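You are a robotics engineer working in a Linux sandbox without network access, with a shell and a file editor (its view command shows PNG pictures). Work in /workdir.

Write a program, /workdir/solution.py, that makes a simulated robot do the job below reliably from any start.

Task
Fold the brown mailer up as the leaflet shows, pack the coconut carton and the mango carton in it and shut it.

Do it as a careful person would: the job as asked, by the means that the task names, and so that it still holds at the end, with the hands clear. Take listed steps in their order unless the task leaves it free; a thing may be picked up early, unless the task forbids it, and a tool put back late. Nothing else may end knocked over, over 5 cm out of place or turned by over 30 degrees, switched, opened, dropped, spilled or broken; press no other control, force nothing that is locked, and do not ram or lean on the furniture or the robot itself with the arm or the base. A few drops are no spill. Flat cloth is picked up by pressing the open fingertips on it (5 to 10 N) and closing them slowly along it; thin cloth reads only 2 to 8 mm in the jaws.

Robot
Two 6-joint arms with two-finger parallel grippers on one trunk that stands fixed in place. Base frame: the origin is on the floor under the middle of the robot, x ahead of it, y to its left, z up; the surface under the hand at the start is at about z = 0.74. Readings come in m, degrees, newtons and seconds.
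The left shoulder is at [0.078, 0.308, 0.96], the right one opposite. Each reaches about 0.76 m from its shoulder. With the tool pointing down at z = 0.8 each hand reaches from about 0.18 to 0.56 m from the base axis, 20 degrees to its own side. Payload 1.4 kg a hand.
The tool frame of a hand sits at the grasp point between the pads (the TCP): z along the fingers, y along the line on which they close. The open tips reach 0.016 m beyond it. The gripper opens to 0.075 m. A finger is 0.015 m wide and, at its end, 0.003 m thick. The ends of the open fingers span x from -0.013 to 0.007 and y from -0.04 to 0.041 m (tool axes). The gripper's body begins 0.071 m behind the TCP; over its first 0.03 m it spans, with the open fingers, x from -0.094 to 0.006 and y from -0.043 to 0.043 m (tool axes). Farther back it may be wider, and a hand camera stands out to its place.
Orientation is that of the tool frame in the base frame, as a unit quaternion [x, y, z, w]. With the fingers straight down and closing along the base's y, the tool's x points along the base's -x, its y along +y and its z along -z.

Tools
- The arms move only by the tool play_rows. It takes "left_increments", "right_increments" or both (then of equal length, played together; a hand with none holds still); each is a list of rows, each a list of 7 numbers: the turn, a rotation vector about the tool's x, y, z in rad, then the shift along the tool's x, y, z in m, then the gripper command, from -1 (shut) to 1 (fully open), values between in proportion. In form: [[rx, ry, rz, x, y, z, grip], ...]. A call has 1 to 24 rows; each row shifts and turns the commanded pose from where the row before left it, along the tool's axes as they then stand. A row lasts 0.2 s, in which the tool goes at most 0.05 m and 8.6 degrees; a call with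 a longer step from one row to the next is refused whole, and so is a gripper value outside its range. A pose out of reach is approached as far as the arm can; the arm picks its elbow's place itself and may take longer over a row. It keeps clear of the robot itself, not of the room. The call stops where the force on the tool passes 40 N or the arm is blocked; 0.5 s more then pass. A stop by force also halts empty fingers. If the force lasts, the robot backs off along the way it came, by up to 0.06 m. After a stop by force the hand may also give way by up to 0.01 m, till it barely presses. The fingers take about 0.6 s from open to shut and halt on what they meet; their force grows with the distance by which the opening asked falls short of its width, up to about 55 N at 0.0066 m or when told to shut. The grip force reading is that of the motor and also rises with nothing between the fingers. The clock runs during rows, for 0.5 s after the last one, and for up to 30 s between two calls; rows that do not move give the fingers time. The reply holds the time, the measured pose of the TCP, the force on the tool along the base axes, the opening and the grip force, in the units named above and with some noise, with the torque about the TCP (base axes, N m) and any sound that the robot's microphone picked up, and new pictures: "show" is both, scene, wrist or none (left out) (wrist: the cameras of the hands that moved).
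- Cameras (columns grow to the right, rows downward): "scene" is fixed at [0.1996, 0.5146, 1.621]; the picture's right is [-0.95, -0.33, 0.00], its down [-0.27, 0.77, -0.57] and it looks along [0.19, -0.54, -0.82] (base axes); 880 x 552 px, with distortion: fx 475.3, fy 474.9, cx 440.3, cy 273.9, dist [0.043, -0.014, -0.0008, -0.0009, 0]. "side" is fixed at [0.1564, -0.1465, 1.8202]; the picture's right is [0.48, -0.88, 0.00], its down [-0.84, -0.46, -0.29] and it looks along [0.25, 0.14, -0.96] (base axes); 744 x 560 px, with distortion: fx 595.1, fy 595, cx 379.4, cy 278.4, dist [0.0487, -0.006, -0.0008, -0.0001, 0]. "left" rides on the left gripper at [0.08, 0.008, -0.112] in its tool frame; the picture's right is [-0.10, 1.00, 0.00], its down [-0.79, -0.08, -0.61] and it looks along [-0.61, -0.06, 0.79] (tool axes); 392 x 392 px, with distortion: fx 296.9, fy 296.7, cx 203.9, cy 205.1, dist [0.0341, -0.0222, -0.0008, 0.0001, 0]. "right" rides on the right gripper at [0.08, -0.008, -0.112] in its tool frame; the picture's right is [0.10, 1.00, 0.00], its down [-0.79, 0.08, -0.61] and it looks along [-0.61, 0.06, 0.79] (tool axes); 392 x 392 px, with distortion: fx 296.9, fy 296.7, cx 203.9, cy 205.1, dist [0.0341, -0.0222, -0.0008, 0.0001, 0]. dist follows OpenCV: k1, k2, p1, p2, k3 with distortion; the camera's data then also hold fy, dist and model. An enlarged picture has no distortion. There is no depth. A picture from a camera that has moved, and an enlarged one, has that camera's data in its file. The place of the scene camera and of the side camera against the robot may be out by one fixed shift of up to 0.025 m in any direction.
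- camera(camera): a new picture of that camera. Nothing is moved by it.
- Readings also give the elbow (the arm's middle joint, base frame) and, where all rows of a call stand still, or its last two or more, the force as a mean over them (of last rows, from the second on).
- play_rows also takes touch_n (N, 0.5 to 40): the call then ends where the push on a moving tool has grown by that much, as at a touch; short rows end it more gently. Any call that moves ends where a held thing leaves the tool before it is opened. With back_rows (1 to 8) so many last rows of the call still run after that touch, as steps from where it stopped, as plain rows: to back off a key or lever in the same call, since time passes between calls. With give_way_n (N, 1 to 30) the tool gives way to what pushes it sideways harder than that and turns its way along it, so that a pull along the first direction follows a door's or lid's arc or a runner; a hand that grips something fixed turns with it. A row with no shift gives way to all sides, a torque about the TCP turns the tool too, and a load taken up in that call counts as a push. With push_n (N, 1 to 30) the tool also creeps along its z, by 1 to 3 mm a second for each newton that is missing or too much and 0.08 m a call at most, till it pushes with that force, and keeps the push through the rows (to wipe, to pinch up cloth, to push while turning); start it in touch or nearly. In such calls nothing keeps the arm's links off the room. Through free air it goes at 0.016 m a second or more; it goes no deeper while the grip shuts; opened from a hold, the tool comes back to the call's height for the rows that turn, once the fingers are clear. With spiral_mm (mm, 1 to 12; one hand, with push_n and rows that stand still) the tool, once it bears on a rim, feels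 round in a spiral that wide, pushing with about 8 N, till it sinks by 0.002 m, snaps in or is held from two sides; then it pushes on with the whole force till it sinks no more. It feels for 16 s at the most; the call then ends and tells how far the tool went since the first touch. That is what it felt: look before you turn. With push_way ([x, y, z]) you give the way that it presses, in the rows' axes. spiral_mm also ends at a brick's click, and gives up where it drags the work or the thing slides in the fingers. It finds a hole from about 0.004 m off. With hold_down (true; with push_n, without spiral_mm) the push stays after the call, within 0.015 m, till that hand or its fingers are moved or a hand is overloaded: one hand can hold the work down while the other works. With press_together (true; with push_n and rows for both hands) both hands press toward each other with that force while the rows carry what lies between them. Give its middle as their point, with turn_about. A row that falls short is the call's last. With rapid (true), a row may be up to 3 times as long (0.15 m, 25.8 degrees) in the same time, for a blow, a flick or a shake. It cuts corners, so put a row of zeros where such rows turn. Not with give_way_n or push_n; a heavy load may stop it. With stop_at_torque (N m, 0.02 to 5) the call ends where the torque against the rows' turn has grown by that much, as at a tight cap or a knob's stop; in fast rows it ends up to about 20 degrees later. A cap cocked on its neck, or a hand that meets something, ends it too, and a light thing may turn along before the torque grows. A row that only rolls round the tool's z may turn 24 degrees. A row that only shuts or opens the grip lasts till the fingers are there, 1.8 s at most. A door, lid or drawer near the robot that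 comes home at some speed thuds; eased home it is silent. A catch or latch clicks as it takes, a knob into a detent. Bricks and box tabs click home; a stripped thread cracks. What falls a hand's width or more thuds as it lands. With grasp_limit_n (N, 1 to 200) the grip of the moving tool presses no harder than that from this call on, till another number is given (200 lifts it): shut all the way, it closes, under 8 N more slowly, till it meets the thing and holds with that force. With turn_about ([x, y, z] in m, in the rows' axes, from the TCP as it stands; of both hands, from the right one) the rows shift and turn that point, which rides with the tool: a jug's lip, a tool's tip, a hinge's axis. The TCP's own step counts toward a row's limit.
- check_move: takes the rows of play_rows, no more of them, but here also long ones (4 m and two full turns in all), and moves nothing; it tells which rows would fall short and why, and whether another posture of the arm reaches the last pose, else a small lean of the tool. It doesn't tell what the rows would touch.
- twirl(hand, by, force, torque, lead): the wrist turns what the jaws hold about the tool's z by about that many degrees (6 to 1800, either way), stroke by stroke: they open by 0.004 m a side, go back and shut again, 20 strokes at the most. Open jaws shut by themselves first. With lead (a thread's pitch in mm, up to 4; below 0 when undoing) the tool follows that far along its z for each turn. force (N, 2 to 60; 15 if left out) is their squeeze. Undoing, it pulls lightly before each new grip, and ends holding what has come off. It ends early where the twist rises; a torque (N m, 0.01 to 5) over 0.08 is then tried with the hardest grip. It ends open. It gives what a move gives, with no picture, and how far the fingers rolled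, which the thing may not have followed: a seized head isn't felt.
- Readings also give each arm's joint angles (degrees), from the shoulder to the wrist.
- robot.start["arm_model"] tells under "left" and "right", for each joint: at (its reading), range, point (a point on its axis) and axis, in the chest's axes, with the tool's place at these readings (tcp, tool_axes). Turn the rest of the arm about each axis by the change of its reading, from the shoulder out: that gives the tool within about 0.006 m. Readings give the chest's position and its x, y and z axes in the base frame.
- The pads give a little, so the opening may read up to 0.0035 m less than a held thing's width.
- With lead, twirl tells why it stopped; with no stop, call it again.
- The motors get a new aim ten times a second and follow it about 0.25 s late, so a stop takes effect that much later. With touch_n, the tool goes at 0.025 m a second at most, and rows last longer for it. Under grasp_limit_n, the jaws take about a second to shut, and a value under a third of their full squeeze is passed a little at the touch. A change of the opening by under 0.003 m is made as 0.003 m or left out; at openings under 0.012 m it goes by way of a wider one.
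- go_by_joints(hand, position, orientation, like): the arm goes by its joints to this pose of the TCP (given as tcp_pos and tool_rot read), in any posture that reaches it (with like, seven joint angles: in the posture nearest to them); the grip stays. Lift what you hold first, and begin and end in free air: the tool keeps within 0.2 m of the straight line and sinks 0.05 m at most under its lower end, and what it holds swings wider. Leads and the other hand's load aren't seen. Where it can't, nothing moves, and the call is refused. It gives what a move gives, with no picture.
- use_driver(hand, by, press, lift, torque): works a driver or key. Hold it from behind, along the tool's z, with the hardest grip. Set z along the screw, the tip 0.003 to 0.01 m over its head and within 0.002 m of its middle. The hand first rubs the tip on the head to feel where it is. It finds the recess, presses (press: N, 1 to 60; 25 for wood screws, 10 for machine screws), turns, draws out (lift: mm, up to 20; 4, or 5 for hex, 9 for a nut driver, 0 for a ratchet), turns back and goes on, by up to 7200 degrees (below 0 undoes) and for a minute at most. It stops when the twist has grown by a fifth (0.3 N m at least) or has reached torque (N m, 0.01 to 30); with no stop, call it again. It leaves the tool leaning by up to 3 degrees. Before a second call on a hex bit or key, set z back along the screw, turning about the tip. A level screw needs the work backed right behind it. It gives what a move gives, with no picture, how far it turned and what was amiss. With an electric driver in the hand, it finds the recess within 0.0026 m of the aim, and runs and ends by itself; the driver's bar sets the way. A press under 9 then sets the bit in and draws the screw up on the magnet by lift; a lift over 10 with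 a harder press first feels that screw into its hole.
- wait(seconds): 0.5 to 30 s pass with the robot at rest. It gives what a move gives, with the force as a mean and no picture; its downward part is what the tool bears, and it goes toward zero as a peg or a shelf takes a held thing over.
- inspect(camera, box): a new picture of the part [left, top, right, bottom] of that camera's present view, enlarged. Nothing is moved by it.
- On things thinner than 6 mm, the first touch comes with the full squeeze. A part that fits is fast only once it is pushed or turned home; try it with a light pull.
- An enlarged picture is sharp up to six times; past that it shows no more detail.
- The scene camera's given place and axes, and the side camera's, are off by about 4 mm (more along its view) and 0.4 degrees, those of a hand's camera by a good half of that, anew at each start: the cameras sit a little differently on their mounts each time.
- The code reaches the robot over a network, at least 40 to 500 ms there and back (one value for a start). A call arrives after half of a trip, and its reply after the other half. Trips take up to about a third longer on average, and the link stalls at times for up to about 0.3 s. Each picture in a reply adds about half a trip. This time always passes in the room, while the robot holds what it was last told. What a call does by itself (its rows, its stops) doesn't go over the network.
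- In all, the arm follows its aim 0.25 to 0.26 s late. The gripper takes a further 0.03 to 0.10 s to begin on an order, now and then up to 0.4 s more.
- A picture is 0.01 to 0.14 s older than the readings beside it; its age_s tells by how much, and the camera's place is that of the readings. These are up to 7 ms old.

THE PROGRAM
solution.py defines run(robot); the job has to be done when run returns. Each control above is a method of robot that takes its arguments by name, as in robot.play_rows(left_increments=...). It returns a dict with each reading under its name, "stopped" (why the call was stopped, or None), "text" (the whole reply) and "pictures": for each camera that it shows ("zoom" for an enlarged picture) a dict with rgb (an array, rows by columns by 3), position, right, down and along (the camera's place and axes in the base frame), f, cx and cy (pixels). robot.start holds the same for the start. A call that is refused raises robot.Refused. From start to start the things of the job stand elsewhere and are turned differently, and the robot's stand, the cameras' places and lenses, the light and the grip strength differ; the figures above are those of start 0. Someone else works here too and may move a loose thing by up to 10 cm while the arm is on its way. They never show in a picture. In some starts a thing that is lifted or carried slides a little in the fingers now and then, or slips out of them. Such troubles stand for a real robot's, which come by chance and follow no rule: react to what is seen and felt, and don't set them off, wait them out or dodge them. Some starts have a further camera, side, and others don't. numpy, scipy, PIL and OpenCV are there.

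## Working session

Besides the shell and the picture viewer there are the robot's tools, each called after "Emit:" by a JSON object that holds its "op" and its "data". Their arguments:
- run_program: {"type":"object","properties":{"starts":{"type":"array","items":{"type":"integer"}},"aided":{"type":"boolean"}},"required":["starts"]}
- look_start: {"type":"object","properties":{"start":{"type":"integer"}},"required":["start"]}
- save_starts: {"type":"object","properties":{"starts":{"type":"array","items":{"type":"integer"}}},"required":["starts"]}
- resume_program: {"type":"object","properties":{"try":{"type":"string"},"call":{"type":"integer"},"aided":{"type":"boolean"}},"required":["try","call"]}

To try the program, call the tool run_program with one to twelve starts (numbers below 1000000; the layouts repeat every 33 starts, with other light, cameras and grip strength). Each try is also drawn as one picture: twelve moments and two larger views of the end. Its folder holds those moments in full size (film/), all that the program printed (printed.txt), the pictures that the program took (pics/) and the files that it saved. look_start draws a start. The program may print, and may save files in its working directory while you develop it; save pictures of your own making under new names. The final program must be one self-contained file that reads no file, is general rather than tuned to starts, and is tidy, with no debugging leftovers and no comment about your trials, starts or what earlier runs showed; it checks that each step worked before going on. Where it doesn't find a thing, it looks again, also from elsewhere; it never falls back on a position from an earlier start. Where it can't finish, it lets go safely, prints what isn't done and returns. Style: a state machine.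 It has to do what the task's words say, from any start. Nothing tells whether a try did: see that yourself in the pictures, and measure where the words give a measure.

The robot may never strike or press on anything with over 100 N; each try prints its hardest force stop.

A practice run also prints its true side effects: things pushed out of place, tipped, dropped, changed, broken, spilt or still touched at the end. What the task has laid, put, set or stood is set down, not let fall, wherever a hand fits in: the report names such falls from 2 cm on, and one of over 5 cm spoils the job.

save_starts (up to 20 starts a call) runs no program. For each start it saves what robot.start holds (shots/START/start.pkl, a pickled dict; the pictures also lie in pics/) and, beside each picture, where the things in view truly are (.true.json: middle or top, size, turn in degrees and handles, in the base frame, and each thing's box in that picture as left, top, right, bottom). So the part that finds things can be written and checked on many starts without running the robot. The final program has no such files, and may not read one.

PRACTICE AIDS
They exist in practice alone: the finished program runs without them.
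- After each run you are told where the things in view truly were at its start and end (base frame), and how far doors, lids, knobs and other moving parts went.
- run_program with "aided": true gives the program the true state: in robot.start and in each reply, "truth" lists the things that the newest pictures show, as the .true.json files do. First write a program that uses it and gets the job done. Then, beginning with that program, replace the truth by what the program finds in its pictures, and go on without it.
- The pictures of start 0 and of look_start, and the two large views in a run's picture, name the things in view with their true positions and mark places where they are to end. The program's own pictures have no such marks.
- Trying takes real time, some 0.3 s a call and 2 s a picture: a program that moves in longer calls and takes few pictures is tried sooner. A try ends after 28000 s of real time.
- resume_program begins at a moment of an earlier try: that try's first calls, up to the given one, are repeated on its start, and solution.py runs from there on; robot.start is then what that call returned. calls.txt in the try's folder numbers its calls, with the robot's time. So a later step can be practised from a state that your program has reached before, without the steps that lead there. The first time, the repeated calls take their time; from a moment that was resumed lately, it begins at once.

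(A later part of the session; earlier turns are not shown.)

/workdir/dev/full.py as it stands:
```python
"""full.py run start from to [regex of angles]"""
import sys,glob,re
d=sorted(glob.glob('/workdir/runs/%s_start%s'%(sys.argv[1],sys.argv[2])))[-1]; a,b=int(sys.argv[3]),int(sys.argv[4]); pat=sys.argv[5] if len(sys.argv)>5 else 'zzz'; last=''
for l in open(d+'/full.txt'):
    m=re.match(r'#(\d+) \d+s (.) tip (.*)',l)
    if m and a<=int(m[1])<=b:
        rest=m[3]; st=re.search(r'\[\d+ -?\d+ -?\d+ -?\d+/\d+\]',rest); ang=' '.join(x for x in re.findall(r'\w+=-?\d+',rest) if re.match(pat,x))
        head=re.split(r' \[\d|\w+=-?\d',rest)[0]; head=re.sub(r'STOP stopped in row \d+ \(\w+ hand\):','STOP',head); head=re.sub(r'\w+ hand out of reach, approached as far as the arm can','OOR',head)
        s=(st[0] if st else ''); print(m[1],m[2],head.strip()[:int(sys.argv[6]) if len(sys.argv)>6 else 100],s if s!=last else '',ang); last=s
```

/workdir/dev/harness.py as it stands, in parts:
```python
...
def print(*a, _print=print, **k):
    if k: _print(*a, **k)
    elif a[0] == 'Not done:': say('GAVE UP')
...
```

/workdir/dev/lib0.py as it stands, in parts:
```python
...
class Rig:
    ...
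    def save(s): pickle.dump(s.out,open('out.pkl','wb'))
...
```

Emit:
{"op": "run_program", "data": {"starts": [100,103,106,109,112,115,118,121,124,127,130,132]}}

```text
start 100: the program ran to its end; ended at 1563 s after 707 calls; force stops 0; side effects: none; picture: runs/084_start100/film.png
truly, at the start (base frame, m): brown mailer middle [0.445, 0.012, 0.741], turned 143.0 degrees; coconut carton middle [0.406, 0.289, 0.75], turned 102.0 degrees; brown mailer inside top [0.443, 0.009, 0.743], turned 143.0 degrees; mango carton middle [0.489, -0.342, 0.75], turned -140.0 degrees; brown mailer lid middle [0.34, -0.127, 0.741], turned to -0.0 degrees (shut 90.0, open 0.0); brown mailer left lid wing middle [0.424, -0.19, 0.741], turned to 0.0 degrees (shut 90.0, open 0.0); brown mailer tuck flap middle [0.29, -0.193, 0.741], turned to -0.0 degrees (shut 90.0, open 0.0); brown mailer back wall middle [0.392, -0.058, 0.741], turned to -0.0 degrees (shut 90.0, open 0.0); brown mailer left back ear middle [0.485, -0.126, 0.741], turned to 0.0 degrees (shut 90.0, open 0.0); brown mailer right lid wing middle [0.256, -0.064, 0.741], turned to 0.0 degrees (shut 90.0, open 0.0); brown mailer right inner wall middle [0.291, 0.129, 0.741], turned to -0.0 degrees (shut 90.0, open 0.0); brown mailer right wall top middle [0.318, 0.109, 0.741], turned to -0.0 degrees (shut 90.0, open 0.0); brown mailer right back ear middle [0.302, 0.013, 0.741], turned to 0.0 degrees (shut 90.0, open 0.0); brown mailer right outer wall middle [0.346, 0.088, 0.741], turned to -0.0 degrees (shut 90.0, open 0.0); brown mailer left outer wall middle [0.545, -0.063, 0.741], turned to -0.0 degrees (shut 90.0, open 0.0); brown mailer left wall top middle [0.573, -0.084, 0.741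], turned to 0.0 degrees (shut 90.0, open 0.0)
truly, at the end (base frame, m): brown mailer middle [0.398, -0.008, 0.741], turned -90.0 degrees; coconut carton middle [0.39, -0.005, 0.753], turned 86.0 degrees; brown mailer inside top [0.402, -0.008, 0.743], turned -90.0 degrees; mango carton middle [0.391, -0.009, 0.774], turned -88.0 degrees
truly, parts that move: brown mailer lid turns from 90 (shut) to 0 (open) degrees: -0 at the start, -20.6 to 90.8 on the way, 90.7 at the end; brown mailer left lid wing turns from 90 (shut) to 0 (open) degrees: 0 at the start, 0 to 154 on the way, 91 at the end; brown mailer tuck flap turns from 90 (shut) to 0 (open) degrees: -0 at the start, -0.3 to 116.3 on the way, 88.9 at the end; brown mailer back wall turns from 90 (shut) to 0 (open) degrees: -0 at the start, -0 to 91.2 on the way, 91 at the end; brown mailer left back ear turns from 90 (shut) to 0 (open) degrees: 0 at the start, 0 to 154.3 on the way, 89.5 at the end; brown mailer right lid wing turns from 90 (shut) to 0 (open) degrees: 0 at the start, 0 to 157.2 on the way, 93 at the end; brown mailer right inner wall turns from 90 (shut) to 0 (open) degrees: -0 at the start, -0 to 99.8 on the way, 89.8 at the end; brown mailer right wall top turns from 90 (shut) to 0 (open) degrees: -0 at the start, -0.1 to 99 on the way, 89.5 at the end

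start 103: the program ran to its end; ended at 1581 s after 677 calls; force stops 0; side effects: none; picture: runs/084_start103/film.png
truly, at the start (base frame, m): brown mailer middle [0.372, -0.056, 0.741], turned -99.0 degrees; coconut carton middle [0.434, 0.34, 0.75], turned 78.0 degrees; brown mailer inside top [0.376, -0.057, 0.743], turned -99.0 degrees; mango carton middle [0.527, -0.287, 0.75], turned -40.0 degrees; brown mailer right front ear middle [0.269, -0.156, 0.741], turned to -0.0 degrees (shut 90.0, open 0.0); brown mailer right outer wall middle [0.353, -0.18, 0.741], turned to -0.0 degrees (shut 90.0, open 0.0); brown mailer front wall middle [0.285, -0.042, 0.741], turned to 0.0 degrees (shut 90.0, open 0.0); brown mailer right wall top middle [0.347, -0.214, 0.741], turned to 0.0 degrees (shut 90.0, open 0.0); brown mailer right inner wall middle [0.342, -0.248, 0.741], turned to 0.0 degrees (shut 90.0, open 0.0); brown mailer right back ear middle [0.44, -0.183, 0.741], turned to 0.0 degrees (shut 90.0, open 0.0); brown mailer back wall middle [0.459, -0.07, 0.741], turned to -0.0 degrees (shut 90.0, open 0.0); brown mailer left front ear middle [0.304, 0.071, 0.741], turned to -0.0 degrees (shut 90.0, open 0.0); brown mailer left outer wall middle [0.392, 0.067, 0.741], turned to -0.0 degrees (shut 90.0, open 0.0); brown mailer left wall top middle [0.397, 0.102, 0.741], turned to 0.0 degrees (shut 90.0, open 0.0); brown mailer right lid wing middle [0.529, -0.187, 0.741], turned to 0.0 degrees (shut 90.0, open 0.0); brown mailer left inner wall middle [0.402, 0.136, 0.741], turned to 0.0 degrees (shut 90.0, open 0.0)
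truly, at the end (base frame, m): brown mailer middle [0.402, -0.011, 0.741], turned -90.0 degrees; coconut carton middle [0.393, -0.007, 0.753], turned -93.0 degrees; brown mailer inside top [0.406, -0.011, 0.743], turned -90.0 degrees; mango carton middle [0.395, -0.01, 0.774], turned 92.0 degrees
truly, parts that move: brown mailer right front ear turns from 90 (shut) to 0 (open) degrees: -0 at the start, -49 to 152.5 on the way, 89.5 at the end; brown mailer right outer wall turns from 90 (shut) to 0 (open) degrees: -0 at the start, -0 to 90.4 on the way, 89.6 at the end; brown mailer front wall turns from 90 (shut) to 0 (open) degrees: 0 at the start, 0 to 152.2 on the way, 89.3 at the end; brown mailer right wall top turns from 90 (shut) to 0 (open) degrees: 0 at the start, -0.1 to 99.3 on the way, 90.4 at the end; brown mailer right inner wall turns from 90 (shut) to 0 (open) degrees: 0 at the start, 0 to 100.6 on the way, 89 at the end; brown mailer right back ear turns from 90 (shut) to 0 (open) degrees: 0 at the start, 0 to 152.2 on the way, 89.5 at the end; brown mailer back wall turns from 90 (shut) to 0 (open) degrees: -0 at the start, -0 to 91.2 on the way, 91 at the end; brown mailer left front ear turns from 90 (shut) to 0 (open) degrees: -0 at the start, -49 to 153.6 on the way, 89.5 at the end

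start 106: the program ran to its end; ended at 1374 s after 703 calls; force stops 0; side effects: none; picture: runs/084_start106/film.png
truly, at the start (base frame, m): brown mailer middle [0.46, 0.078, 0.741], turned -126.0 degrees; coconut carton middle [0.615, 0.327, 0.75], turned -119.0 degrees; brown mailer inside top [0.463, 0.075, 0.743], turned -126.0 degrees; mango carton middle [0.648, -0.316, 0.75], turned -136.0 degrees; brown mailer left front ear middle [0.459, 0.222, 0.741], turned to -0.0 degrees (shut 90.0, open 0.0); brown mailer right inner wall middle [0.345, -0.078, 0.741], turned to 0.0 degrees (shut 90.0, open 0.0)
truly, at the end (base frame, m): brown mailer middle [0.376, 0.0, 0.741], turned -90.0 degrees; coconut carton middle [0.369, 0.003, 0.753], turned 88.0 degrees; brown mailer inside top [0.38, 0.0, 0.743], turned -90.0 degrees; mango carton middle [0.372, -0.002, 0.774], turned -89.0 degrees
truly, parts that move: brown mailer left front ear turns from 90 (shut) to 0 (open) degrees: -0 at the start, -51.5 to 151.3 on the way, 89.5 at the end; brown mailer right inner wall turns from 90 (shut) to 0 (open) degrees: 0 at the start, 0 to 109.6 on the way, 89.8 at the end; brown mailer front wall turns from 90 (shut) to 0 (open) degrees: 0 at the start, 0 to 152.9 on the way, 89.3 at the end; brown mailer left outer wall turns from 90 (shut) to 0 (open) degrees: -0 at the start, -0 to 90.4 on the way, 89.6 at the end; brown mailer left wall top turns from 90 (shut) to 0 (open) degrees: 0 at the start, -0.1 to 98.9 on the way, 89.6 at the end; brown mailer left inner wall turns from 90 (shut) to 0 (open) degrees: 0 at the start, 0 to 109.7 on the way, 89.7 at the end; brown mailer left back ear turns from 90 (shut) to 0 (open) degrees: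 0 at the start, 0 to 150 on the way, 89.5 at the end; brown mailer right front ear turns from 90 (shut) to 0 (open) degrees: -0 at the start, -51.4 to 152.6 on the way, 89.5 at the end

start 109: the program ran to its end; ended at 1464 s after 724 calls; force stops 0; side effects: none; picture: runs/084_start109/film.png
truly, at the start (base frame, m): brown mailer middle [0.449, 0.077, 0.741], turned -128.0 degrees; coconut carton middle [0.611, 0.347, 0.75], turned 160.0 degrees; brown mailer inside top [0.452, 0.074, 0.743], turned -128.0 degrees; mango carton middle [0.689, -0.197, 0.75], turned 47.0 degrees; brown mailer right inner wall middle [0.329, -0.076, 0.741], turned to 0.0 degrees (shut 90.0, open 0.0); brown mailer left front ear middle [0.453, 0.221, 0.741], turned to -0.0 degrees (shut 90.0, open 0.0); brown mailer right wall top middle [0.35, -0.049, 0.741], turned to 0.0 degrees (shut 90.0, open 0.0); brown mailer right lid wing middle [0.521, -0.114, 0.741], turned to 0.0 degrees (shut 90.0, open 0.0); brown mailer right back ear middle [0.446, -0.067, 0.741], turned to 0.0 degrees (shut 90.0, open 0.0)
truly, at the end (base frame, m): brown mailer middle [0.4, -0.009, 0.741], turned -90.0 degrees; coconut carton middle [0.393, -0.01, 0.753], turned 86.0 degrees; brown mailer inside top [0.404, -0.009, 0.743], turned -90.0 degrees; mango carton middle [0.395, -0.009, 0.774], turned 92.0 degrees
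truly, parts that move: brown mailer right inner wall turns from 90 (shut) to 0 (open) degrees: 0 at the start, 0 to 100.5 on the way, 89.2 at the end; brown mailer left front ear turns from 90 (shut) to 0 (open) degrees: -0 at the start, -46.6 to 152.2 on the way, 89.5 at the end; brown mailer right wall top turns from 90 (shut) to 0 (open) degrees: 0 at the start, -0.1 to 99 on the way, 90.1 at the end; brown mailer right lid wing turns from 90 (shut) to 0 (open) degrees: 0 at the start, 0 to 159.5 on the way, 94.2 at the end; brown mailer right back ear turns from 90 (shut) to 0 (open) degrees: 0 at the start, 0 to 148.8 on the way, 89.5 at the end; brown mailer left outer wall turns from 90 (shut) to 0 (open) degrees: -0 at the start, -0 to 90.4 on the way, 89.6 at the end; brown mailer front wall turns from 90 (shut) to 0 (open) degrees: 0 at the start, 0 to 151.5 on the way, 89.3 at the end; brown mailer left wall top turns from 90 (shut) to 0 (open) degrees: 0 at the start, -0.1 to 98.4 on the way, 88.9 at the end

start 112: the program ran to its end; ended at 1643 s after 692 calls; force stops 0; side effects: none; picture: runs/084_start112/film.png
truly, at the start (base frame, m): brown mailer middle [0.358, 0.045, 0.741], turned -161.0 degrees; coconut carton middle [0.395, 0.316, 0.75], turned -37.0 degrees; brown mailer inside top [0.359, 0.042, 0.743], turned -161.0 degrees; mango carton middle [0.389, -0.369, 0.75], turned 75.0 degrees; brown mailer right lid wing middle [0.314, -0.154, 0.741], turned to 0.0 degrees (shut 90.0, open 0.0); brown mailer right back ear middle [0.277, -0.074, 0.741], turned to 0.0 degrees (shut 90.0, open 0.0); brown mailer lid middle [0.414, -0.12, 0.741], turned to -0.0 degrees (shut 90.0, open 0.0); brown mailer back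 wall middle [0.386, -0.038, 0.741], turned to -0.0 degrees (shut 90.0, open 0.0); brown mailer right front ear middle [0.221, 0.09, 0.741], turned to -0.0 degrees (shut 90.0, open 0.0); brown mailer tuck flap middle [0.441, -0.198, 0.741], turned to -0.0 degrees (shut 90.0, open 0.0); brown mailer front wall middle [0.33, 0.128, 0.741], turned to 0.0 degrees (shut 90.0, open 0.0); brown mailer right outer wall middle [0.239, 0.005, 0.741], turned to -0.0 degrees (shut 90.0, open 0.0); brown mailer right wall top middle [0.206, -0.006, 0.741], turned to -0.0 degrees (shut 90.0, open 0.0); brown mailer right inner wall middle [0.174, -0.017, 0.741], turned to -0.0 degrees (shut 90.0, open 0.0); brown mailer left lid wing middle [0.514, -0.086, 0.741], turned to 0.0 degrees (shut 90.0, open 0.0); brown mailer left front ear middle [0.439, 0.164, 0.741], turned to -0.0 degrees (shut 90.0, open 0.0)
truly, at the end (base frame, m): brown mailer middle [0.407, 0.01, 0.741], turned -90.0 degrees; coconut carton middle [0.4, 0.012, 0.753], turned -94.0 degrees; brown mailer inside top [0.411, 0.01, 0.743], turned -90.0 degrees; mango carton middle [0.402, 0.01, 0.774], turned 92.0 degrees
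truly, parts that move: brown mailer right lid wing turns from 90 (shut) to 0 (open) degrees: 0 at the start, 0 to 156.2 on the way, 92.5 at the end; brown mailer right back ear turns from 90 (shut) to 0 (open) degrees: 0 at the start, 0 to 149.4 on the way, 89.5 at the end; brown mailer lid turns from 90 (shut) to 0 (open) degrees: -0 at the start, -20.1 to 88.3 on the way, 88.3 at the end; brown mailer back wall turns from 90 (shut) to 0 (open) degrees: -0 at the start, -0 to 91.2 on the way, 91 at the end; brown mailer right front ear turns from 90 (shut) to 0 (open) degrees: -0 at the start, -44.9 to 152.7 on the way, 89.5 at the end; brown mailer tuck flap turns from 90 (shut) to 0 (open) degrees: -0 at the start, -0.5 to 117.8 on the way, 91.3 at the end; brown mailer front wall turns from 90 (shut) to 0 (open) degrees: 0 at the start, 0 to 151 on the way, 89.3 at the end; brown mailer right outer wall turns from 90 (shut) to 0 (open) degrees: -0 at the start, -0 to 90.4 on the way, 89.6 at the end
pack the coconut carton: the coconut carton isn't in the hand

start 115: the program ran to its end; ended at 1685 s after 708 calls; force stops 0; side effects: none; picture: runs/084_start115/film.png
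truly, at the start (base frame, m): brown mailer middle [0.381, -0.052, 0.741], turned 122.0 degrees; coconut carton middle [0.45, 0.292, 0.75], turned -111.0 degrees; brown mailer inside top [0.378, -0.054, 0.743], turned 122.0 degrees; mango carton middle [0.532, -0.333, 0.75], turned 126.0 degrees; brown mailer right wall top middle [0.298, 0.084, 0.741], turned to 0.0 degrees (shut 90.0, open 0.0); brown mailer right outer wall middle [0.316, 0.054, 0.741], turned to -0.0 degrees (shut 90.0, open 0.0); brown mailer right inner wall middle [0.28, 0.113, 0.741], turned to 0.0 degrees (shut 90.0, open 0.0); brown mailer right front ear middle [0.395, 0.091, 0.741], turned to -0.0 degrees (shut 90.0, open 0.0); brown mailer right back ear middle [0.247, 0.0, 0.741], turned to 0.0 degrees (shut 90.0, open 0.0); brown mailer front wall middle [0.456, -0.006, 0.741], turned to 0.0 degrees (shut 90.0, open 0.0); brown mailer back wall middle [0.306, -0.098, 0.741], turned to -0.0 degrees (shut 90.0, open 0.0); brown mailer right lid wing middle [0.177, -0.054, 0.741], turned to 0.0 degrees (shut 90.0, open 0.0); brown mailer lid middle [0.233, -0.144, 0.741], turned to -0.0 degrees (shut 90.0, open 0.0); brown mailer left front ear middle [0.515, -0.105, 0.741], turned to -0.0 degrees (shut 90.0, open 0.0); brown mailer left outer wall middle [0.447, -0.159, 0.741], turned to -0.0 degrees (shut 90.0, open 0.0); brown mailer left back ear middle [0.368, -0.196, 0.741], turned to 0.0 degrees (shut 90.0, open 0.0)
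truly, at the end (base frame, m): brown mailer middle [0.397, -0.001, 0.741], turned -89.0 degrees; coconut carton middle [0.39, 0.003, 0.753], turned 84.0 degrees; brown mailer inside top [0.401, 0.0, 0.743], turned -89.0 degrees; mango carton middle [0.393, 0.007, 0.774], turned -88.0 degrees
truly, parts that move: brown mailer right wall top turns from 90 (shut) to 0 (open) degrees: 0 at the start, -0.1 to 99.2 on the way, 90.1 at the end; brown mailer right outer wall turns from 90 (shut) to 0 (open) degrees: -0 at the start, -0 to 90.4 on the way, 89.6 at the end; brown mailer right inner wall turns from 90 (shut) to 0 (open) degrees: 0 at the start, 0 to 109.1 on the way, 89.2 at the end; brown mailer right front ear turns from 90 (shut) to 0 (open) degrees: -0 at the start, -50 to 154.7 on the way, 89.5 at the end; brown mailer right back ear turns from 90 (shut) to 0 (open) degrees: 0 at the start, 0 to 151.7 on the way, 89.5 at the end; brown mailer front wall turns from 90 (shut) to 0 (open) degrees: 0 at the start, 0 to 152.4 on the way, 89.3 at the end; brown mailer back wall turns from 90 (shut) to 0 (open) degrees: -0 at the start, -0 to 91.2 on the way, 91 at the end; brown mailer right lid wing turns from 90 (shut) to 0 (open) degrees: 0 at the start, 0 to 157.1 on the way, 93.1 at the end

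start 118: the program ran to its end; ended at 1734 s after 721 calls; force stops 0; side effects: none; picture: runs/084_start118/film.png
truly, at the start (base frame, m): brown mailer middle [0.546, 0.188, 0.741], turned 150.0 degrees; coconut carton middle [0.398, 0.433, 0.75], turned -154.0 degrees; brown mailer inside top [0.544, 0.184, 0.743], turned 150.0 degrees; mango carton middle [0.638, -0.178, 0.75], turned 101.0 degrees; brown mailer right inner wall middle [0.378, 0.286, 0.741], turned to 0.0 degrees (shut 90.0, open 0.0); brown mailer right back ear middle [0.403, 0.171, 0.741], turned to 0.0 degrees (shut 90.0, open 0.0); brown mailer right wall top middle [0.408, 0.268, 0.741], turned to 0.0 degrees (shut 90.0, open 0.0); brown mailer right outer wall middle [0.438, 0.251, 0.741], turned to -0.0 degrees (shut 90.0, open 0.0); brown mailer right lid wing middle [0.367, 0.09, 0.741], turned to 0.0 degrees (shut 90.0, open 0.0); brown mailer right front ear middle [0.49, 0.32, 0.741], turned to -0.0 degrees (shut 90.0, open 0.0); brown mailer back wall middle [0.501, 0.112, 0.741], turned to -0.0 degrees (shut 90.0, open 0.0); brown mailer lid middle [0.458, 0.037, 0.741], turned to -0.0 degrees (shut 90.0, open 0.0); brown mailer front wall middle [0.59, 0.263, 0.741], turned to 0.0 degrees (shut 90.0, open 0.0); brown mailer tuck flap middle [0.416, -0.034, 0.741], turned to -0.0 degrees (shut 90.0, open 0.0); brown mailer left back ear middle [0.601, 0.055, 0.741], turned to 0.0 degrees (shut 90.0, open 0.0); brown mailer left lid wing middle [0.548, -0.016, 0.741], turned to 0.0 degrees (shut 90.0, open 0.0)
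truly, at the end (base frame, m): brown mailer middle [0.392, 0.004, 0.741], turned -86.0 degrees; coconut carton middle [0.387, 0.007, 0.753], turned 92.0 degrees; brown mailer inside top [0.396, 0.004, 0.743], turned -86.0 degrees; mango carton middle [0.384, 0.001, 0.774], turned -83.0 degrees
truly, parts that move: brown mailer right inner wall turns from 90 (shut) to 0 (open) degrees: 0 at the start, 0 to 100.3 on the way, 88.5 at the end; brown mailer right back ear turns from 90 (shut) to 0 (open) degrees: 0 at the start, 0 to 150.2 on the way, 89.5 at the end; brown mailer right wall top turns from 90 (shut) to 0 (open) degrees: 0 at the start, -0.1 to 98.2 on the way, 90.8 at the end; brown mailer right outer wall turns from 90 (shut) to 0 (open) degrees: -0 at the start, -0 to 90.4 on the way, 89.6 at the end; brown mailer right lid wing turns from 90 (shut) to 0 (open) degrees: 0 at the start, 0 to 156.4 on the way, 89 at the end; brown mailer right front ear turns from 90 (shut) to 0 (open) degrees: -0 at the start, -44.8 to 152.8 on the way, 89.5 at the end; brown mailer back wall turns from 90 (shut) to 0 (open) degrees: -0 at the start, -0 to 91.2 on the way, 91 at the end; brown mailer lid turns from 90 (shut) to 0 (open) degrees: -0 at the start, -15.1 to 89.9 on the way, 89.9 at the end
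lay out the blank: the mango carton isn't in the hand

start 121: the program ran to its end; ended at 1504 s after 717 calls; force stops 1, the hardest at 40 N; side effects: none; picture: runs/084_start121/film.png
truly, at the start (base frame, m): brown mailer middle [0.429, -0.141, 0.741], turned -90.0 degrees; coconut carton middle [0.544, 0.231, 0.75], turned -156.0 degrees; brown mailer inside top [0.433, -0.141, 0.743], turned -90.0 degrees; mango carton middle [0.567, -0.379, 0.75], turned -150.0 degrees; brown mailer right front ear middle [0.343, -0.256, 0.741], turned to -0.0 degrees (shut 90.0, open 0.0); brown mailer right outer wall middle [0.43, -0.266, 0.741], turned to -0.0 degrees (shut 90.0, open 0.0); brown mailer right wall top middle [0.43, -0.301, 0.741], turned to 0.0 degrees (shut 90.0, open 0.0); brown mailer right inner wall middle [0.43, -0.336, 0.741], turned to 0.0 degrees (shut 90.0, open 0.0); brown mailer front wall middle [0.342, -0.141, 0.741], turned to 0.0 degrees (shut 90.0, open 0.0); brown mailer right back ear middle [0.516, -0.256, 0.741], turned to 0.0 degrees (shut 90.0, open 0.0); brown mailer back wall middle [0.518, -0.141, 0.741], turned to -0.0 degrees (shut 90.0, open 0.0); brown mailer left front ear middle [0.343, -0.027, 0.741], turned to -0.0 degrees (shut 90.0, open 0.0); brown mailer left outer wall middle [0.429, -0.016, 0.741], turned to -0.0 degrees (shut 90.0, open 0.0); brown mailer right lid wing middle [0.604, -0.247, 0.741], turned to 0.0 degrees (shut 90.0, open 0.0); brown mailer lid middle [0.604, -0.141, 0.741], turned to -0.0 degrees (shut 90.0, open 0.0); brown mailer left back ear middle [0.516, -0.026, 0.741], turned to 0.0 degrees (shut 90.0, open 0.0)
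truly, at the end (base frame, m): brown mailer middle [0.391, 0.002, 0.741], turned -86.0 degrees; coconut carton middle [0.386, 0.003, 0.753], turned 91.0 degrees; brown mailer inside top [0.395, 0.002, 0.743], turned -86.0 degrees; mango carton middle [0.386, 0.004, 0.774], turned -85.0 degrees
truly, parts that move: brown mailer right front ear turns from 90 (shut) to 0 (open) degrees: -0 at the start, -47.9 to 154.5 on the way, 89.5 at the end; brown mailer right outer wall turns from 90 (shut) to 0 (open) degrees: -0 at the start, -0.2 to 90.4 on the way, 89.6 at the end; brown mailer right wall top turns from 90 (shut) to 0 (open) degrees: 0 at the start, -0.1 to 98.5 on the way, 90.1 at the end; brown mailer right inner wall turns from 90 (shut) to 0 (open) degrees: 0 at the start, 0 to 109.4 on the way, 89.3 at the end; brown mailer front wall turns from 90 (shut) to 0 (open) degrees: 0 at the start, 0 to 151.9 on the way, 89.3 at the end; brown mailer right back ear turns from 90 (shut) to 0 (open) degrees: 0 at the start, 0 to 151.6 on the way, 89.5 at the end; brown mailer back wall turns from 90 (shut) to 0 (open) degrees: -0 at the start, -0 to 91.2 on the way, 91 at the end; brown mailer left front ear turns from 90 (shut) to 0 (open) degrees: -0 at the start, -47.9 to 155.5 on the way, 89.5 at the end
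bend the front wall: stopped in row 8 (left hand): the force on the tool passed its limit at 40 N

start 124: the program ran to its end; ended at 1446 s after 696 calls; force stops 0; side effects: none; picture: runs/084_start124/film.png
truly, at the start (base frame, m): brown mailer middle [0.442, -0.074, 0.741], turned 70.0 degrees; coconut carton middle [0.413, 0.221, 0.75], turned 62.0 degrees; brown mailer inside top [0.438, -0.073, 0.743], turned 70.0 degrees; mango carton middle [0.452, -0.395, 0.75], turned 154.0 degrees; brown mailer left inner wall middle [0.376, -0.257, 0.741], turned to 0.0 degrees (shut 90.0, open 0.0); brown mailer left wall top middle [0.388, -0.225, 0.741], turned to 0.0 degrees (shut 90.0, open 0.0); brown mailer left outer wall middle [0.4, -0.192, 0.741], turned to -0.0 degrees (shut 90.0, open 0.0); brown mailer right lid wing middle [0.313, 0.084, 0.741], turned to 0.0 degrees (shut 90.0, open 0.0); brown mailer lid middle [0.278, -0.015, 0.741], turned to -0.0 degrees (shut 90.0, open 0.0); brown mailer left front ear middle [0.485, -0.212, 0.741], turned to -0.0 degrees (shut 90.0, open 0.0); brown mailer tuck flap middle [0.2, 0.013, 0.741], turned to -0.0 degrees (shut 90.0, open 0.0); brown mailer left back ear middle [0.322, -0.153, 0.741], turned to 0.0 degrees (shut 90.0, open 0.0); brown mailer back wall middle [0.359, -0.044, 0.741], turned to -0.0 degrees (shut 90.0, open 0.0); brown mailer right back ear middle [0.399, 0.063, 0.741], turned to 0.0 degrees (shut 90.0, open 0.0); brown mailer left lid wing middle [0.242, -0.114, 0.741], turned to 0.0 degrees (shut 90.0, open 0.0); brown mailer right outer wall middle [0.484, 0.043, 0.741], turned to -0.0 degrees (shut 90.0, open 0.0)
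truly, at the end (base frame, m): brown mailer middle [0.401, -0.007, 0.741], turned -88.0 degrees; coconut carton middle [0.397, -0.005, 0.753], turned -90.0 degrees; mango carton middle [0.39, -0.011, 0.774], turned -85.0 degrees
truly, parts that move: brown mailer left inner wall turns from 90 (shut) to 0 (open) degrees: 0 at the start, 0 to 110 on the way, 90.2 at the end; brown mailer left wall top turns from 90 (shut) to 0 (open) degrees: 0 at the start, 0 to 98.1 on the way, 89.1 at the end; brown mailer left outer wall turns from 90 (shut) to 0 (open) degrees: -0 at the start, -0 to 90.4 on the way, 89.6 at the end; brown mailer right lid wing turns from 90 (shut) to 0 (open) degrees: 0 at the start, 0 to 157 on the way, 92.8 at the end; brown mailer lid turns from 90 (shut) to 0 (open) degrees: -0 at the start, -19.8 to 90 on the way, 90 at the end; brown mailer left front ear turns from 90 (shut) to 0 (open) degrees: -0 at the start, -52.8 to 154.5 on the way, 89.5 at the end; brown mailer tuck flap turns from 90 (shut) to 0 (open) degrees: -0 at the start, -0.6 to 120.8 on the way, 89.6 at the end; brown mailer left back ear turns from 90 (shut) to 0 (open) degrees: 0 at the start, 0 to 149.4 on the way, 89.5 at the end

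start 127: the program ran to its end; ended at 1446 s after 724 calls; force stops 0; side effects: none; picture: runs/084_start127/film.png
truly, at the start (base frame, m): brown mailer middle [0.379, 0.0, 0.741], turned 139.0 degrees; coconut carton middle [0.505, 0.393, 0.75], turned -143.0 degrees; brown mailer inside top [0.376, -0.003, 0.743], turned 139.0 degrees; mango carton middle [0.468, -0.224, 0.75], turned 41.0 degrees; brown mailer right front ear middle [0.35, 0.141, 0.741], turned to -0.0 degrees (shut 90.0, open 0.0); brown mailer right wall top middle [0.259, 0.106, 0.741], turned to 0.0 degrees (shut 90.0, open 0.0); brown mailer right outer wall middle [0.285, 0.083, 0.741], turned to -0.0 degrees (shut 90.0, open 0.0); brown mailer right inner wall middle [0.233, 0.129, 0.741], turned to 0.0 degrees (shut 90.0, open 0.0); brown mailer front wall middle [0.437, 0.066, 0.741], turned to 0.0 degrees (shut 90.0, open 0.0); brown mailer right back ear middle [0.235, 0.011, 0.741], turned to 0.0 degrees (shut 90.0, open 0.0); brown mailer back wall middle [0.321, -0.066, 0.741], turned to -0.0 degrees (shut 90.0, open 0.0); brown mailer left lid wing middle [0.342, -0.2, 0.741], turned to 0.0 degrees (shut 90.0, open 0.0); brown mailer tuck flap middle [0.209, -0.193, 0.741], turned to -0.0 degrees (shut 90.0, open 0.0); brown mailer left front ear middle [0.522, -0.011, 0.741], turned to -0.0 degrees (shut 90.0, open 0.0); brown mailer left outer wall middle [0.473, -0.082, 0.741], turned to -0.0 degrees (shut 90.0, open 0.0); brown mailer right lid wing middle [0.184, -0.061, 0.741], turned to 0.0 degrees (shut 90.0, open 0.0)
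truly, at the end (base frame, m): brown mailer middle [0.386, 0.004, 0.741], turned -89.0 degrees; coconut carton middle [0.38, 0.005, 0.753], turned 88.0 degrees; brown mailer inside top [0.39, 0.004, 0.743], turned -89.0 degrees; mango carton middle [0.381, 0.002, 0.774], turned 93.0 degrees
truly, parts that move: brown mailer right front ear turns from 90 (shut) to 0 (open) degrees: -0 at the start, -34 to 151.3 on the way, 89.5 at the end; brown mailer right wall top turns from 90 (shut) to 0 (open) degrees: 0 at the start, -0.1 to 98.7 on the way, 88.9 at the end; brown mailer right outer wall turns from 90 (shut) to 0 (open) degrees: -0 at the start, -2.1 to 90.4 on the way, 89.6 at the end; brown mailer right inner wall turns from 90 (shut) to 0 (open) degrees: 0 at the start, 0 to 109.1 on the way, 90.4 at the end; brown mailer front wall turns from 90 (shut) to 0 (open) degrees: 0 at the start, -0.1 to 148.3 on the way, 89.3 at the end; brown mailer right back ear turns from 90 (shut) to 0 (open) degrees: 0 at the start, 0 to 152.8 on the way, 89.5 at the end; brown mailer back wall turns from 90 (shut) to 0 (open) degrees: -0 at the start, -0 to 91.2 on the way, 91 at the end; brown mailer left lid wing turns from 90 (shut) to 0 (open) degrees: 0 at the start, 0 to 155.9 on the way, 92.1 at the end

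start 130: the program ran to its end; ended at 1593 s after 786 calls; force stops 1, the hardest at 40 N; side effects: none; picture: runs/084_start130/film.png
truly, at the start (base frame, m): brown mailer middle [0.518, -0.111, 0.741], turned 113.0 degrees; coconut carton middle [0.409, 0.196, 0.75], turned 2.0 degrees; brown mailer inside top [0.515, -0.112, 0.743], turned 113.0 degrees; mango carton middle [0.509, -0.38, 0.75], turned -157.0 degrees; brown mailer right lid wing middle [0.316, -0.081, 0.741], turned to 0.0 degrees (shut 90.0, open 0.0); brown mailer right back ear middle [0.394, -0.038, 0.741], turned to 0.0 degrees (shut 90.0, open 0.0); brown mailer right inner wall middle [0.443, 0.069, 0.741], turned to 0.0 degrees (shut 90.0, open 0.0); brown mailer right wall top middle [0.457, 0.037, 0.741], turned to 0.0 degrees (shut 90.0, open 0.0); brown mailer right outer wall middle [0.47, 0.005, 0.741], turned to -0.0 degrees (shut 90.0, open 0.0); brown mailer lid middle [0.358, -0.178, 0.741], turned to -0.0 degrees (shut 90.0, open 0.0); brown mailer back wall middle [0.437, -0.145, 0.741], turned to -0.0 degrees (shut 90.0, open 0.0); brown mailer tuck flap middle [0.281, -0.21, 0.741], turned to -0.0 degrees (shut 90.0, open 0.0); brown mailer right front ear middle [0.554, 0.029, 0.741], turned to -0.0 degrees (shut 90.0, open 0.0); brown mailer left lid wing middle [0.398, -0.275, 0.741], turned to 0.0 degrees (shut 90.0, open 0.0); brown mailer front wall middle [0.599, -0.077, 0.741], turned to 0.0 degrees (shut 90.0, open 0.0); brown mailer left back ear middle [0.483, -0.25, 0.741], turned to 0.0 degrees (shut 90.0, open 0.0)
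truly, at the end (base frame, m): brown mailer middle [0.409, -0.01, 0.741], turned -89.0 degrees; coconut carton middle [0.401, -0.007, 0.753], turned -94.0 degrees; brown mailer inside top [0.413, -0.01, 0.743], turned -89.0 degrees; mango carton middle [0.402, -0.007, 0.774], turned -86.0 degrees
truly, parts that move: brown mailer right lid wing turns from 90 (shut) to 0 (open) degrees: 0 at the start, 0 to 158.5 on the way, 92.7 at the end; brown mailer right back ear turns from 90 (shut) to 0 (open) degrees: 0 at the start, 0 to 149.1 on the way, 89.5 at the end; brown mailer right inner wall turns from 90 (shut) to 0 (open) degrees: 0 at the start, 0 to 110.2 on the way, 94.2 at the end; brown mailer right wall top turns from 90 (shut) to 0 (open) degrees: 0 at the start, -0.1 to 97.2 on the way, 85.2 at the end; brown mailer right outer wall turns from 90 (shut) to 0 (open) degrees: -0 at the start, -0 to 90.4 on the way, 89.6 at the end; brown mailer lid turns from 90 (shut) to 0 (open) degrees: -0 at the start, -20.1 to 89.4 on the way, 89.2 at the end; brown mailer back wall turns from 90 (shut) to 0 (open) degrees: -0 at the start, -0 to 91.2 on the way, 91.1 at the end; brown mailer tuck flap turns from 90 (shut) to 0 (open) degrees: -0 at the start, -0.4 to 125.4 on the way, 90.4 at the end

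start 132: the program ran to its end; ended at 1469 s after 653 calls; force stops 0; side effects: none; picture: runs/084_start132/film.png
truly, at the start (base frame, m): brown mailer middle [0.341, -0.045, 0.741], turned -112.0 degrees; coconut carton middle [0.597, 0.165, 0.75], turned 138.0 degrees; brown mailer inside top [0.345, -0.047, 0.743], turned -112.0 degrees; mango carton middle [0.528, -0.393, 0.75], turned 57.0 degrees; brown mailer right inner wall middle [0.269, -0.225, 0.741], turned to 0.0 degrees (shut 90.0, open 0.0); brown mailer left inner wall middle [0.414, 0.135, 0.741], turned to 0.0 degrees (shut 90.0, open 0.0); brown mailer left front ear middle [0.304, 0.094, 0.741], turned to -0.0 degrees (shut 90.0, open 0.0); brown mailer right wall top middle [0.282, -0.193, 0.741], turned to 0.0 degrees (shut 90.0, open 0.0); brown mailer left wall top middle [0.401, 0.103, 0.741], turned to 0.0 degrees (shut 90.0, open 0.0); brown mailer right outer wall middle [0.295, -0.161, 0.741], turned to -0.0 degrees (shut 90.0, open 0.0); brown mailer left outer wall middle [0.388, 0.071, 0.741], turned to -0.0 degrees (shut 90.0, open 0.0); brown mailer right back ear middle [0.379, -0.184, 0.741], turned to 0.0 degrees (shut 90.0, open 0.0); brown mailer right lid wing middle [0.464, -0.208, 0.741], turned to 0.0 degrees (shut 90.0, open 0.0)
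truly, at the end (base frame, m): brown mailer middle [0.394, -0.001, 0.741], turned -89.0 degrees; coconut carton middle [0.388, -0.002, 0.753], turned 88.0 degrees; brown mailer inside top [0.398, -0.001, 0.743], turned -89.0 degrees; mango carton middle [0.391, 0.004, 0.774], turned 92.0 degrees
truly, parts that move: brown mailer right inner wall turns from 90 (shut) to 0 (open) degrees: 0 at the start, 0 to 109.3 on the way, 89.6 at the end; brown mailer left inner wall turns from 90 (shut) to 0 (open) degrees: 0 at the start, 0 to 109.3 on the way, 89.5 at the end; brown mailer left front ear turns from 90 (shut) to 0 (open) degrees: -0 at the start, -34.2 to 156.5 on the way, 89.5 at the end; brown mailer right wall top turns from 90 (shut) to 0 (open) degrees: 0 at the start, -0.1 to 98.9 on the way, 89.7 at the end; brown mailer left wall top turns from 90 (shut) to 0 (open) degrees: 0 at the start, -0.1 to 98.1 on the way, 89.9 at the end; brown mailer right outer wall turns from 90 (shut) to 0 (open) degrees: -0 at the start, -0 to 90.4 on the way, 89.6 at the end; brown mailer left outer wall turns from 90 (shut) to 0 (open) degrees: -0 at the start, -0 to 90.4 on the way, 89.6 at the end; brown mailer right back ear turns from 90 (shut) to 0 (open) degrees: 0 at the start, 0 to 151.2 on the way, 89.5 at the end
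```

```bash
cd /workdir && ls runs/084_start100 runs/084_start100/film; cat runs/084_start*/printed.txt; python -c "
from PIL import Image; import glob
for f in sorted(glob.glob('runs/084_start100/film/*'))[-4:]+['runs/084_start100/film.png']: print(f, Image.open(f).size)"; ls runs/084_start100/pics | tail -8
```

```text
runs/084_start100:
calls.txt
film
film.png
pics
printed.txt
solution.py

runs/084_start100/film:
00_0s.png
01_49s.png
02_103s.png
03_158s.png
04_270s.png
05_381s.png
06_516s.png
07_641s.png
08_894s.png
09_1100s.png
10_1429s.png
11_1563s.png
pack the coconut carton: the coconut carton isn't in the hand
lay out the blank: the mango carton isn't in the hand
bend the front wall: stopped in row 8 (left hand): the force on the tool passed its limit at 40 N 
runs/084_start100/film/08_894s.png (640, 400)
runs/084_start100/film/09_1100s.png (640, 400)
runs/084_start100/film/10_1429s.png (640, 400)
runs/084_start100/film/11_1563s.png (640, 400)
runs/084_start100/film.png (1280, 1000)
754_right.json
754_right.png
756_right.json
756_right.png
763_right.json
763_right.png
765_right.json
765_right.png
```

View /workdir/runs/084_start106/film.png

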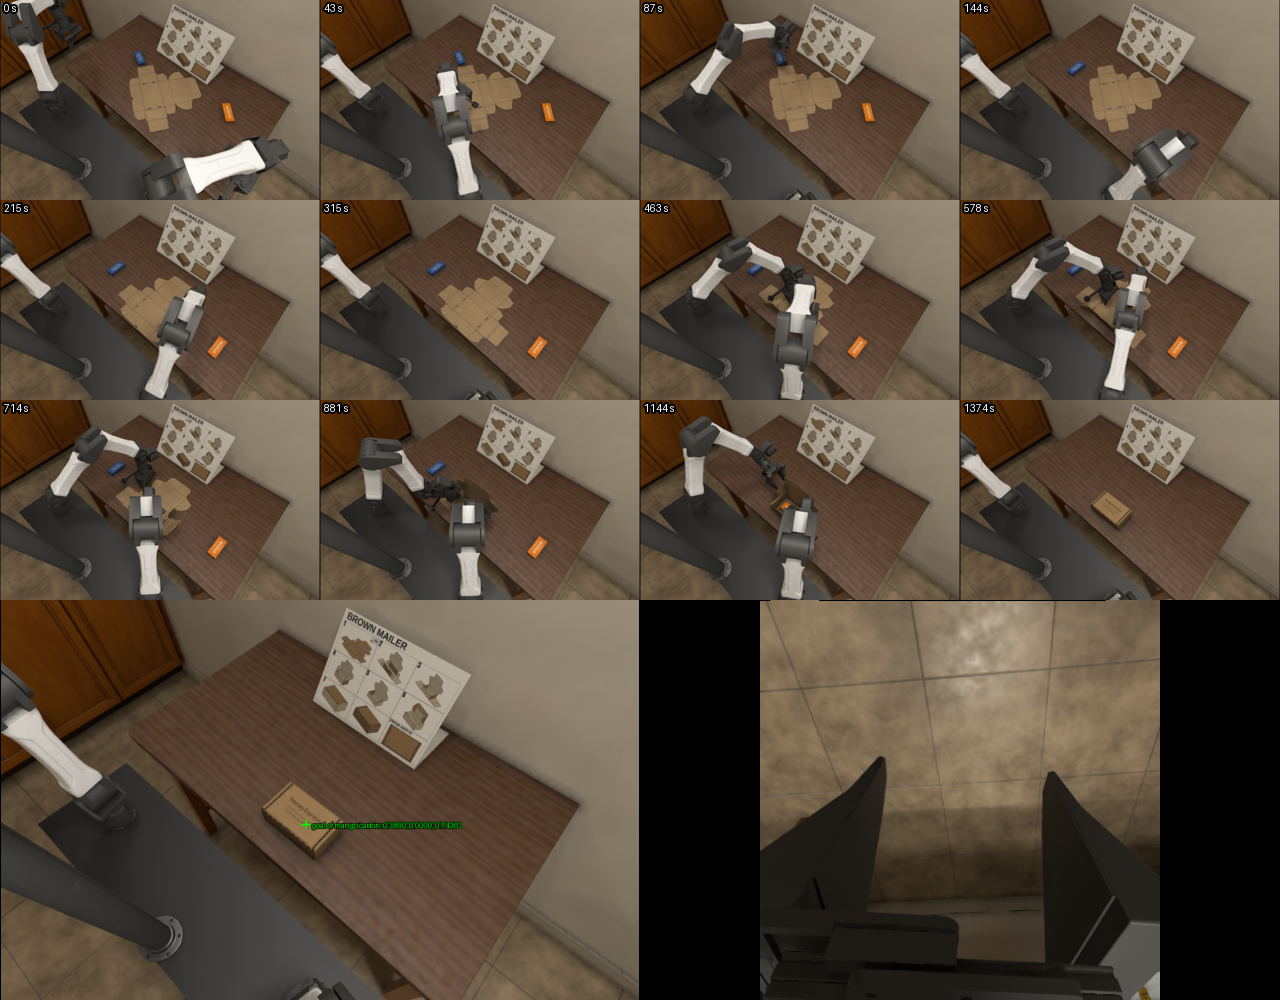

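```bash
cd /workdir && cat > dev/ends.py <<'E'
"""ends.py run : last hand picture and last film frame of each try"""
import sys,glob,re
from PIL import Image, ImageDraw
ds=sorted(glob.glob('/workdir/runs/%s_start*'%sys.argv[1])); W=260
sheet=Image.new('RGB',(W*6,W*((len(ds)+2)//3)))
for k,d in enumerate(ds):
    ps=sorted(glob.glob(d+'/pics/*_right.png'),key=lambda p:int(p.split('/')[-1].split('_')[0]))
    for j,p in enumerate(ps[-2:]):
        im=Image.open(p).convert('RGB').crop((30,0,362,332)).resize((W,W),Image.LANCZOS); ImageDraw.Draw(im).text((4,4),d.split('start')[-1],fill=(255,255,0))
        sheet.paste(im,((k%3*2+j)*W,k//3*W))
sheet.save('/tmp/ends_%s.png'%sys.argv[1])
E
python dev/ends.py 084
```

```text
(no output)
```

View /tmp/ends_084.png

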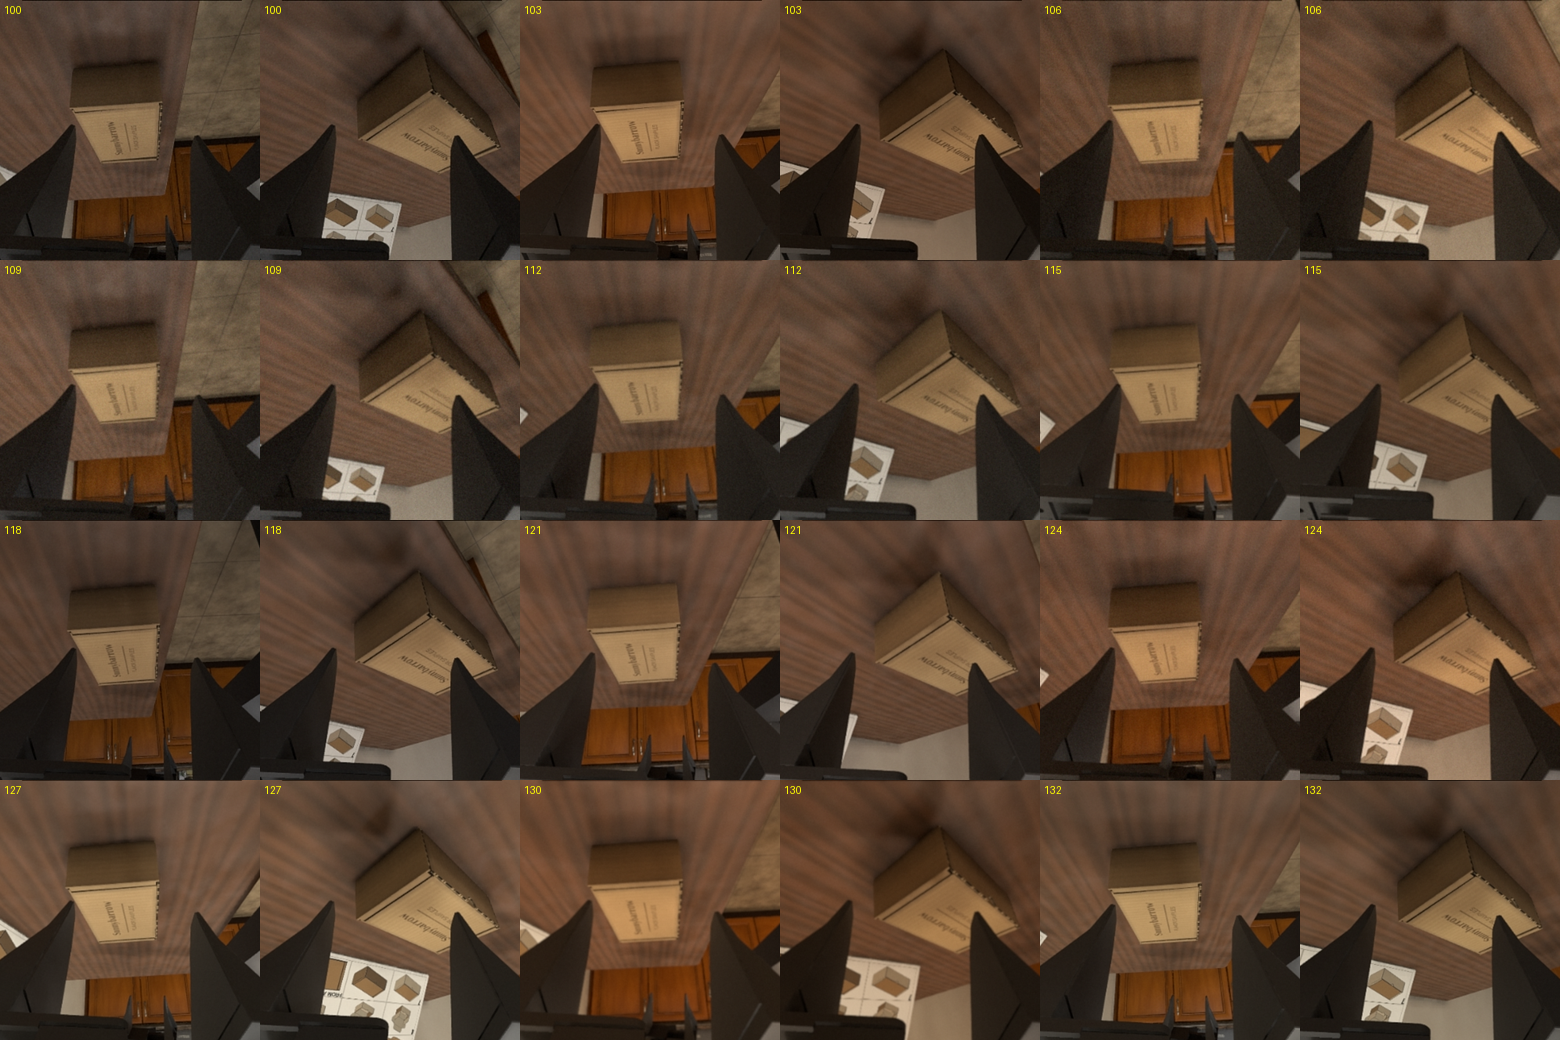

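```bash
cd /workdir && for rs in "081 17" "082 23" "082 31"; do set -- $rs; n=$(grep STOP runs/$1_start$2/log.txt | grep -v "left the tool" | head -1 | cut -d' ' -f1 | tr -d '#'); echo "== $rs $n"; python dev/full.py $1 $2 $((n-5)) $((n+1)) 'front' 110; done; echo == normal; for s in 22 25 26; do a=$(grep -E '^5 bend' runs/082_start$s/log.txt | head -1 | grep -oE '#[0-9]+' | tr -d '#'); python dev/full.py 082 $s $((a+4)) $((a+14)) 'front' 110 | grep -E 'front=1[0-9][0-9]'; done
```

```text
== 081 17 198
193 r 24 -101 18 |e -0 1 -1 |F 1 -0 1 |g 50 |O -1 -0 24 [403 0 1 -93/0] front=11
194 r 23 -102 11 |e -1 1 -1 |F 1 0 2 |g 50 |O -1 -2 24  front=11
195 r 20 -84 33 |e -4 -1 0 |F -0 -6 -1 |g 48 |O -2 0 24 [404 0 1 -93/0] front=29
196 r 20 -62 54 |e -4 0 0 |F 0 -6 -1 |g 38 |O -3 0 24 [405 0 1 -93/0] front=62
197 r 22 -30 59 |e -2 6 1 |F -0 -5 0 |g 30 |O -1 -0 23  front=101
198 r 20 -15 53 |e -4 -6 6 |F -0 0 0 |g 30 STOP the force on the tool passed its limit a [409 -1 1 -92/0] front=117
199 r 18 -22 52 |e -2 -6 -1 |F 0 0 2 |g 30  front=112
== 082 23 189
184 r 23 -102 19 |e -1 0 -0 |F 0 -0 2 |g 50 |O -1 -1 24 [388 5 1 -90/0] front=11
185 r 22 -105 11 |e -2 -2 -0 |F 1 1 1 |g 50 |O -1 -1 23  front=11
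186 r 19 -83 32 |e -5 1 0 |F -0 -7 -2 |g 50 |O -1 -1 23  front=28
187 r 21 -66 51 |e -3 -4 -3 |F 1 -6 1 |g 38 |O -3 -0 23 [391 5 1 -89/0] front=55
188 r 19 -31 58 |e -5 5 0 |F 0 -7 -0 |g 30 |O -2 -1 23  front=97
189 r 18 -14 53 |e -6 -5 6 |F -1 0 2 |g 29 STOP the force on the tool passed its limit a [397 5 1 -88/0] front=115
190 r 17 -21 52 |e -1 -6 -1 |F -1 -0 0 |g 29  front=109
== 082 31 267
262 r 27 -105 9 |e 3 -2 -3 |F 4 -2 10 |g 50 |O -2 -1 24 [380 -2 1 -91/0] front=8
263 r 24 -86 24 |e -0 -1 -4 |F -0 -6 -3 |g 50 |O -2 -1 24 [381 -2 1 -92/0] front=18
264 r 27 -75 42 |e 3 -8 -9 |F 2 -8 -1 |g 41 |O -2 1 23 [384 -2 1 -90/0] front=39
265 r 25 -41 54 |e 1 1 -4 |F 1 -7 3 |g 30 |O -3 1 24 [385 -2 1 -90/0] front=82
266 r 23 -16 48 |e -1 -1 -3 |F 3 -6 9 |g 30 |O -3 0 24 [385 -2 3 -90/1] front=116
267 r 21 -14 47 |e -3 -19 16 |F -0 -0 0 |g 30 STOP the force on the tool passed its limit a [392 -2 1 -89/0] front=112
268 r 20 -19 47 |e -0 -5 0 |F 1 -2 0 |g 30 [393 -2 1 -89/0] front=103
== normal
207 r 23 -32 58 |e -1 4 0 |F 0 -4 1 |g 30 |O -3 -2 23  front=100
208 r 23 -7 46 |e -1 2 -1 |F 1 -6 2 |g 30 |O -0 1 23 [383 -2 1 -88/0] front=130
209 r 23 2 34 |e -1 -3 3 |F 5 -6 18 |g 30 |O -1 -0 23  front=147
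211 r 22 -7 48 |e -2 3 0 |F 1 -4 3 |g 31 |O -3 -2 23  front=129
212 r 22 3 34 |e -2 -2 3 |F 6 -7 19 |g 31 |O -3 -1 26  front=148
206 r 22 -12 51 |e -2 3 -0 |F -2 -5 4 |g 29 |O -2 -1 22  front=122
207 r 22 3 34 |e -2 -1 3 |F 7 -8 19 |g 29 |O -3 -1 24  front=148
```

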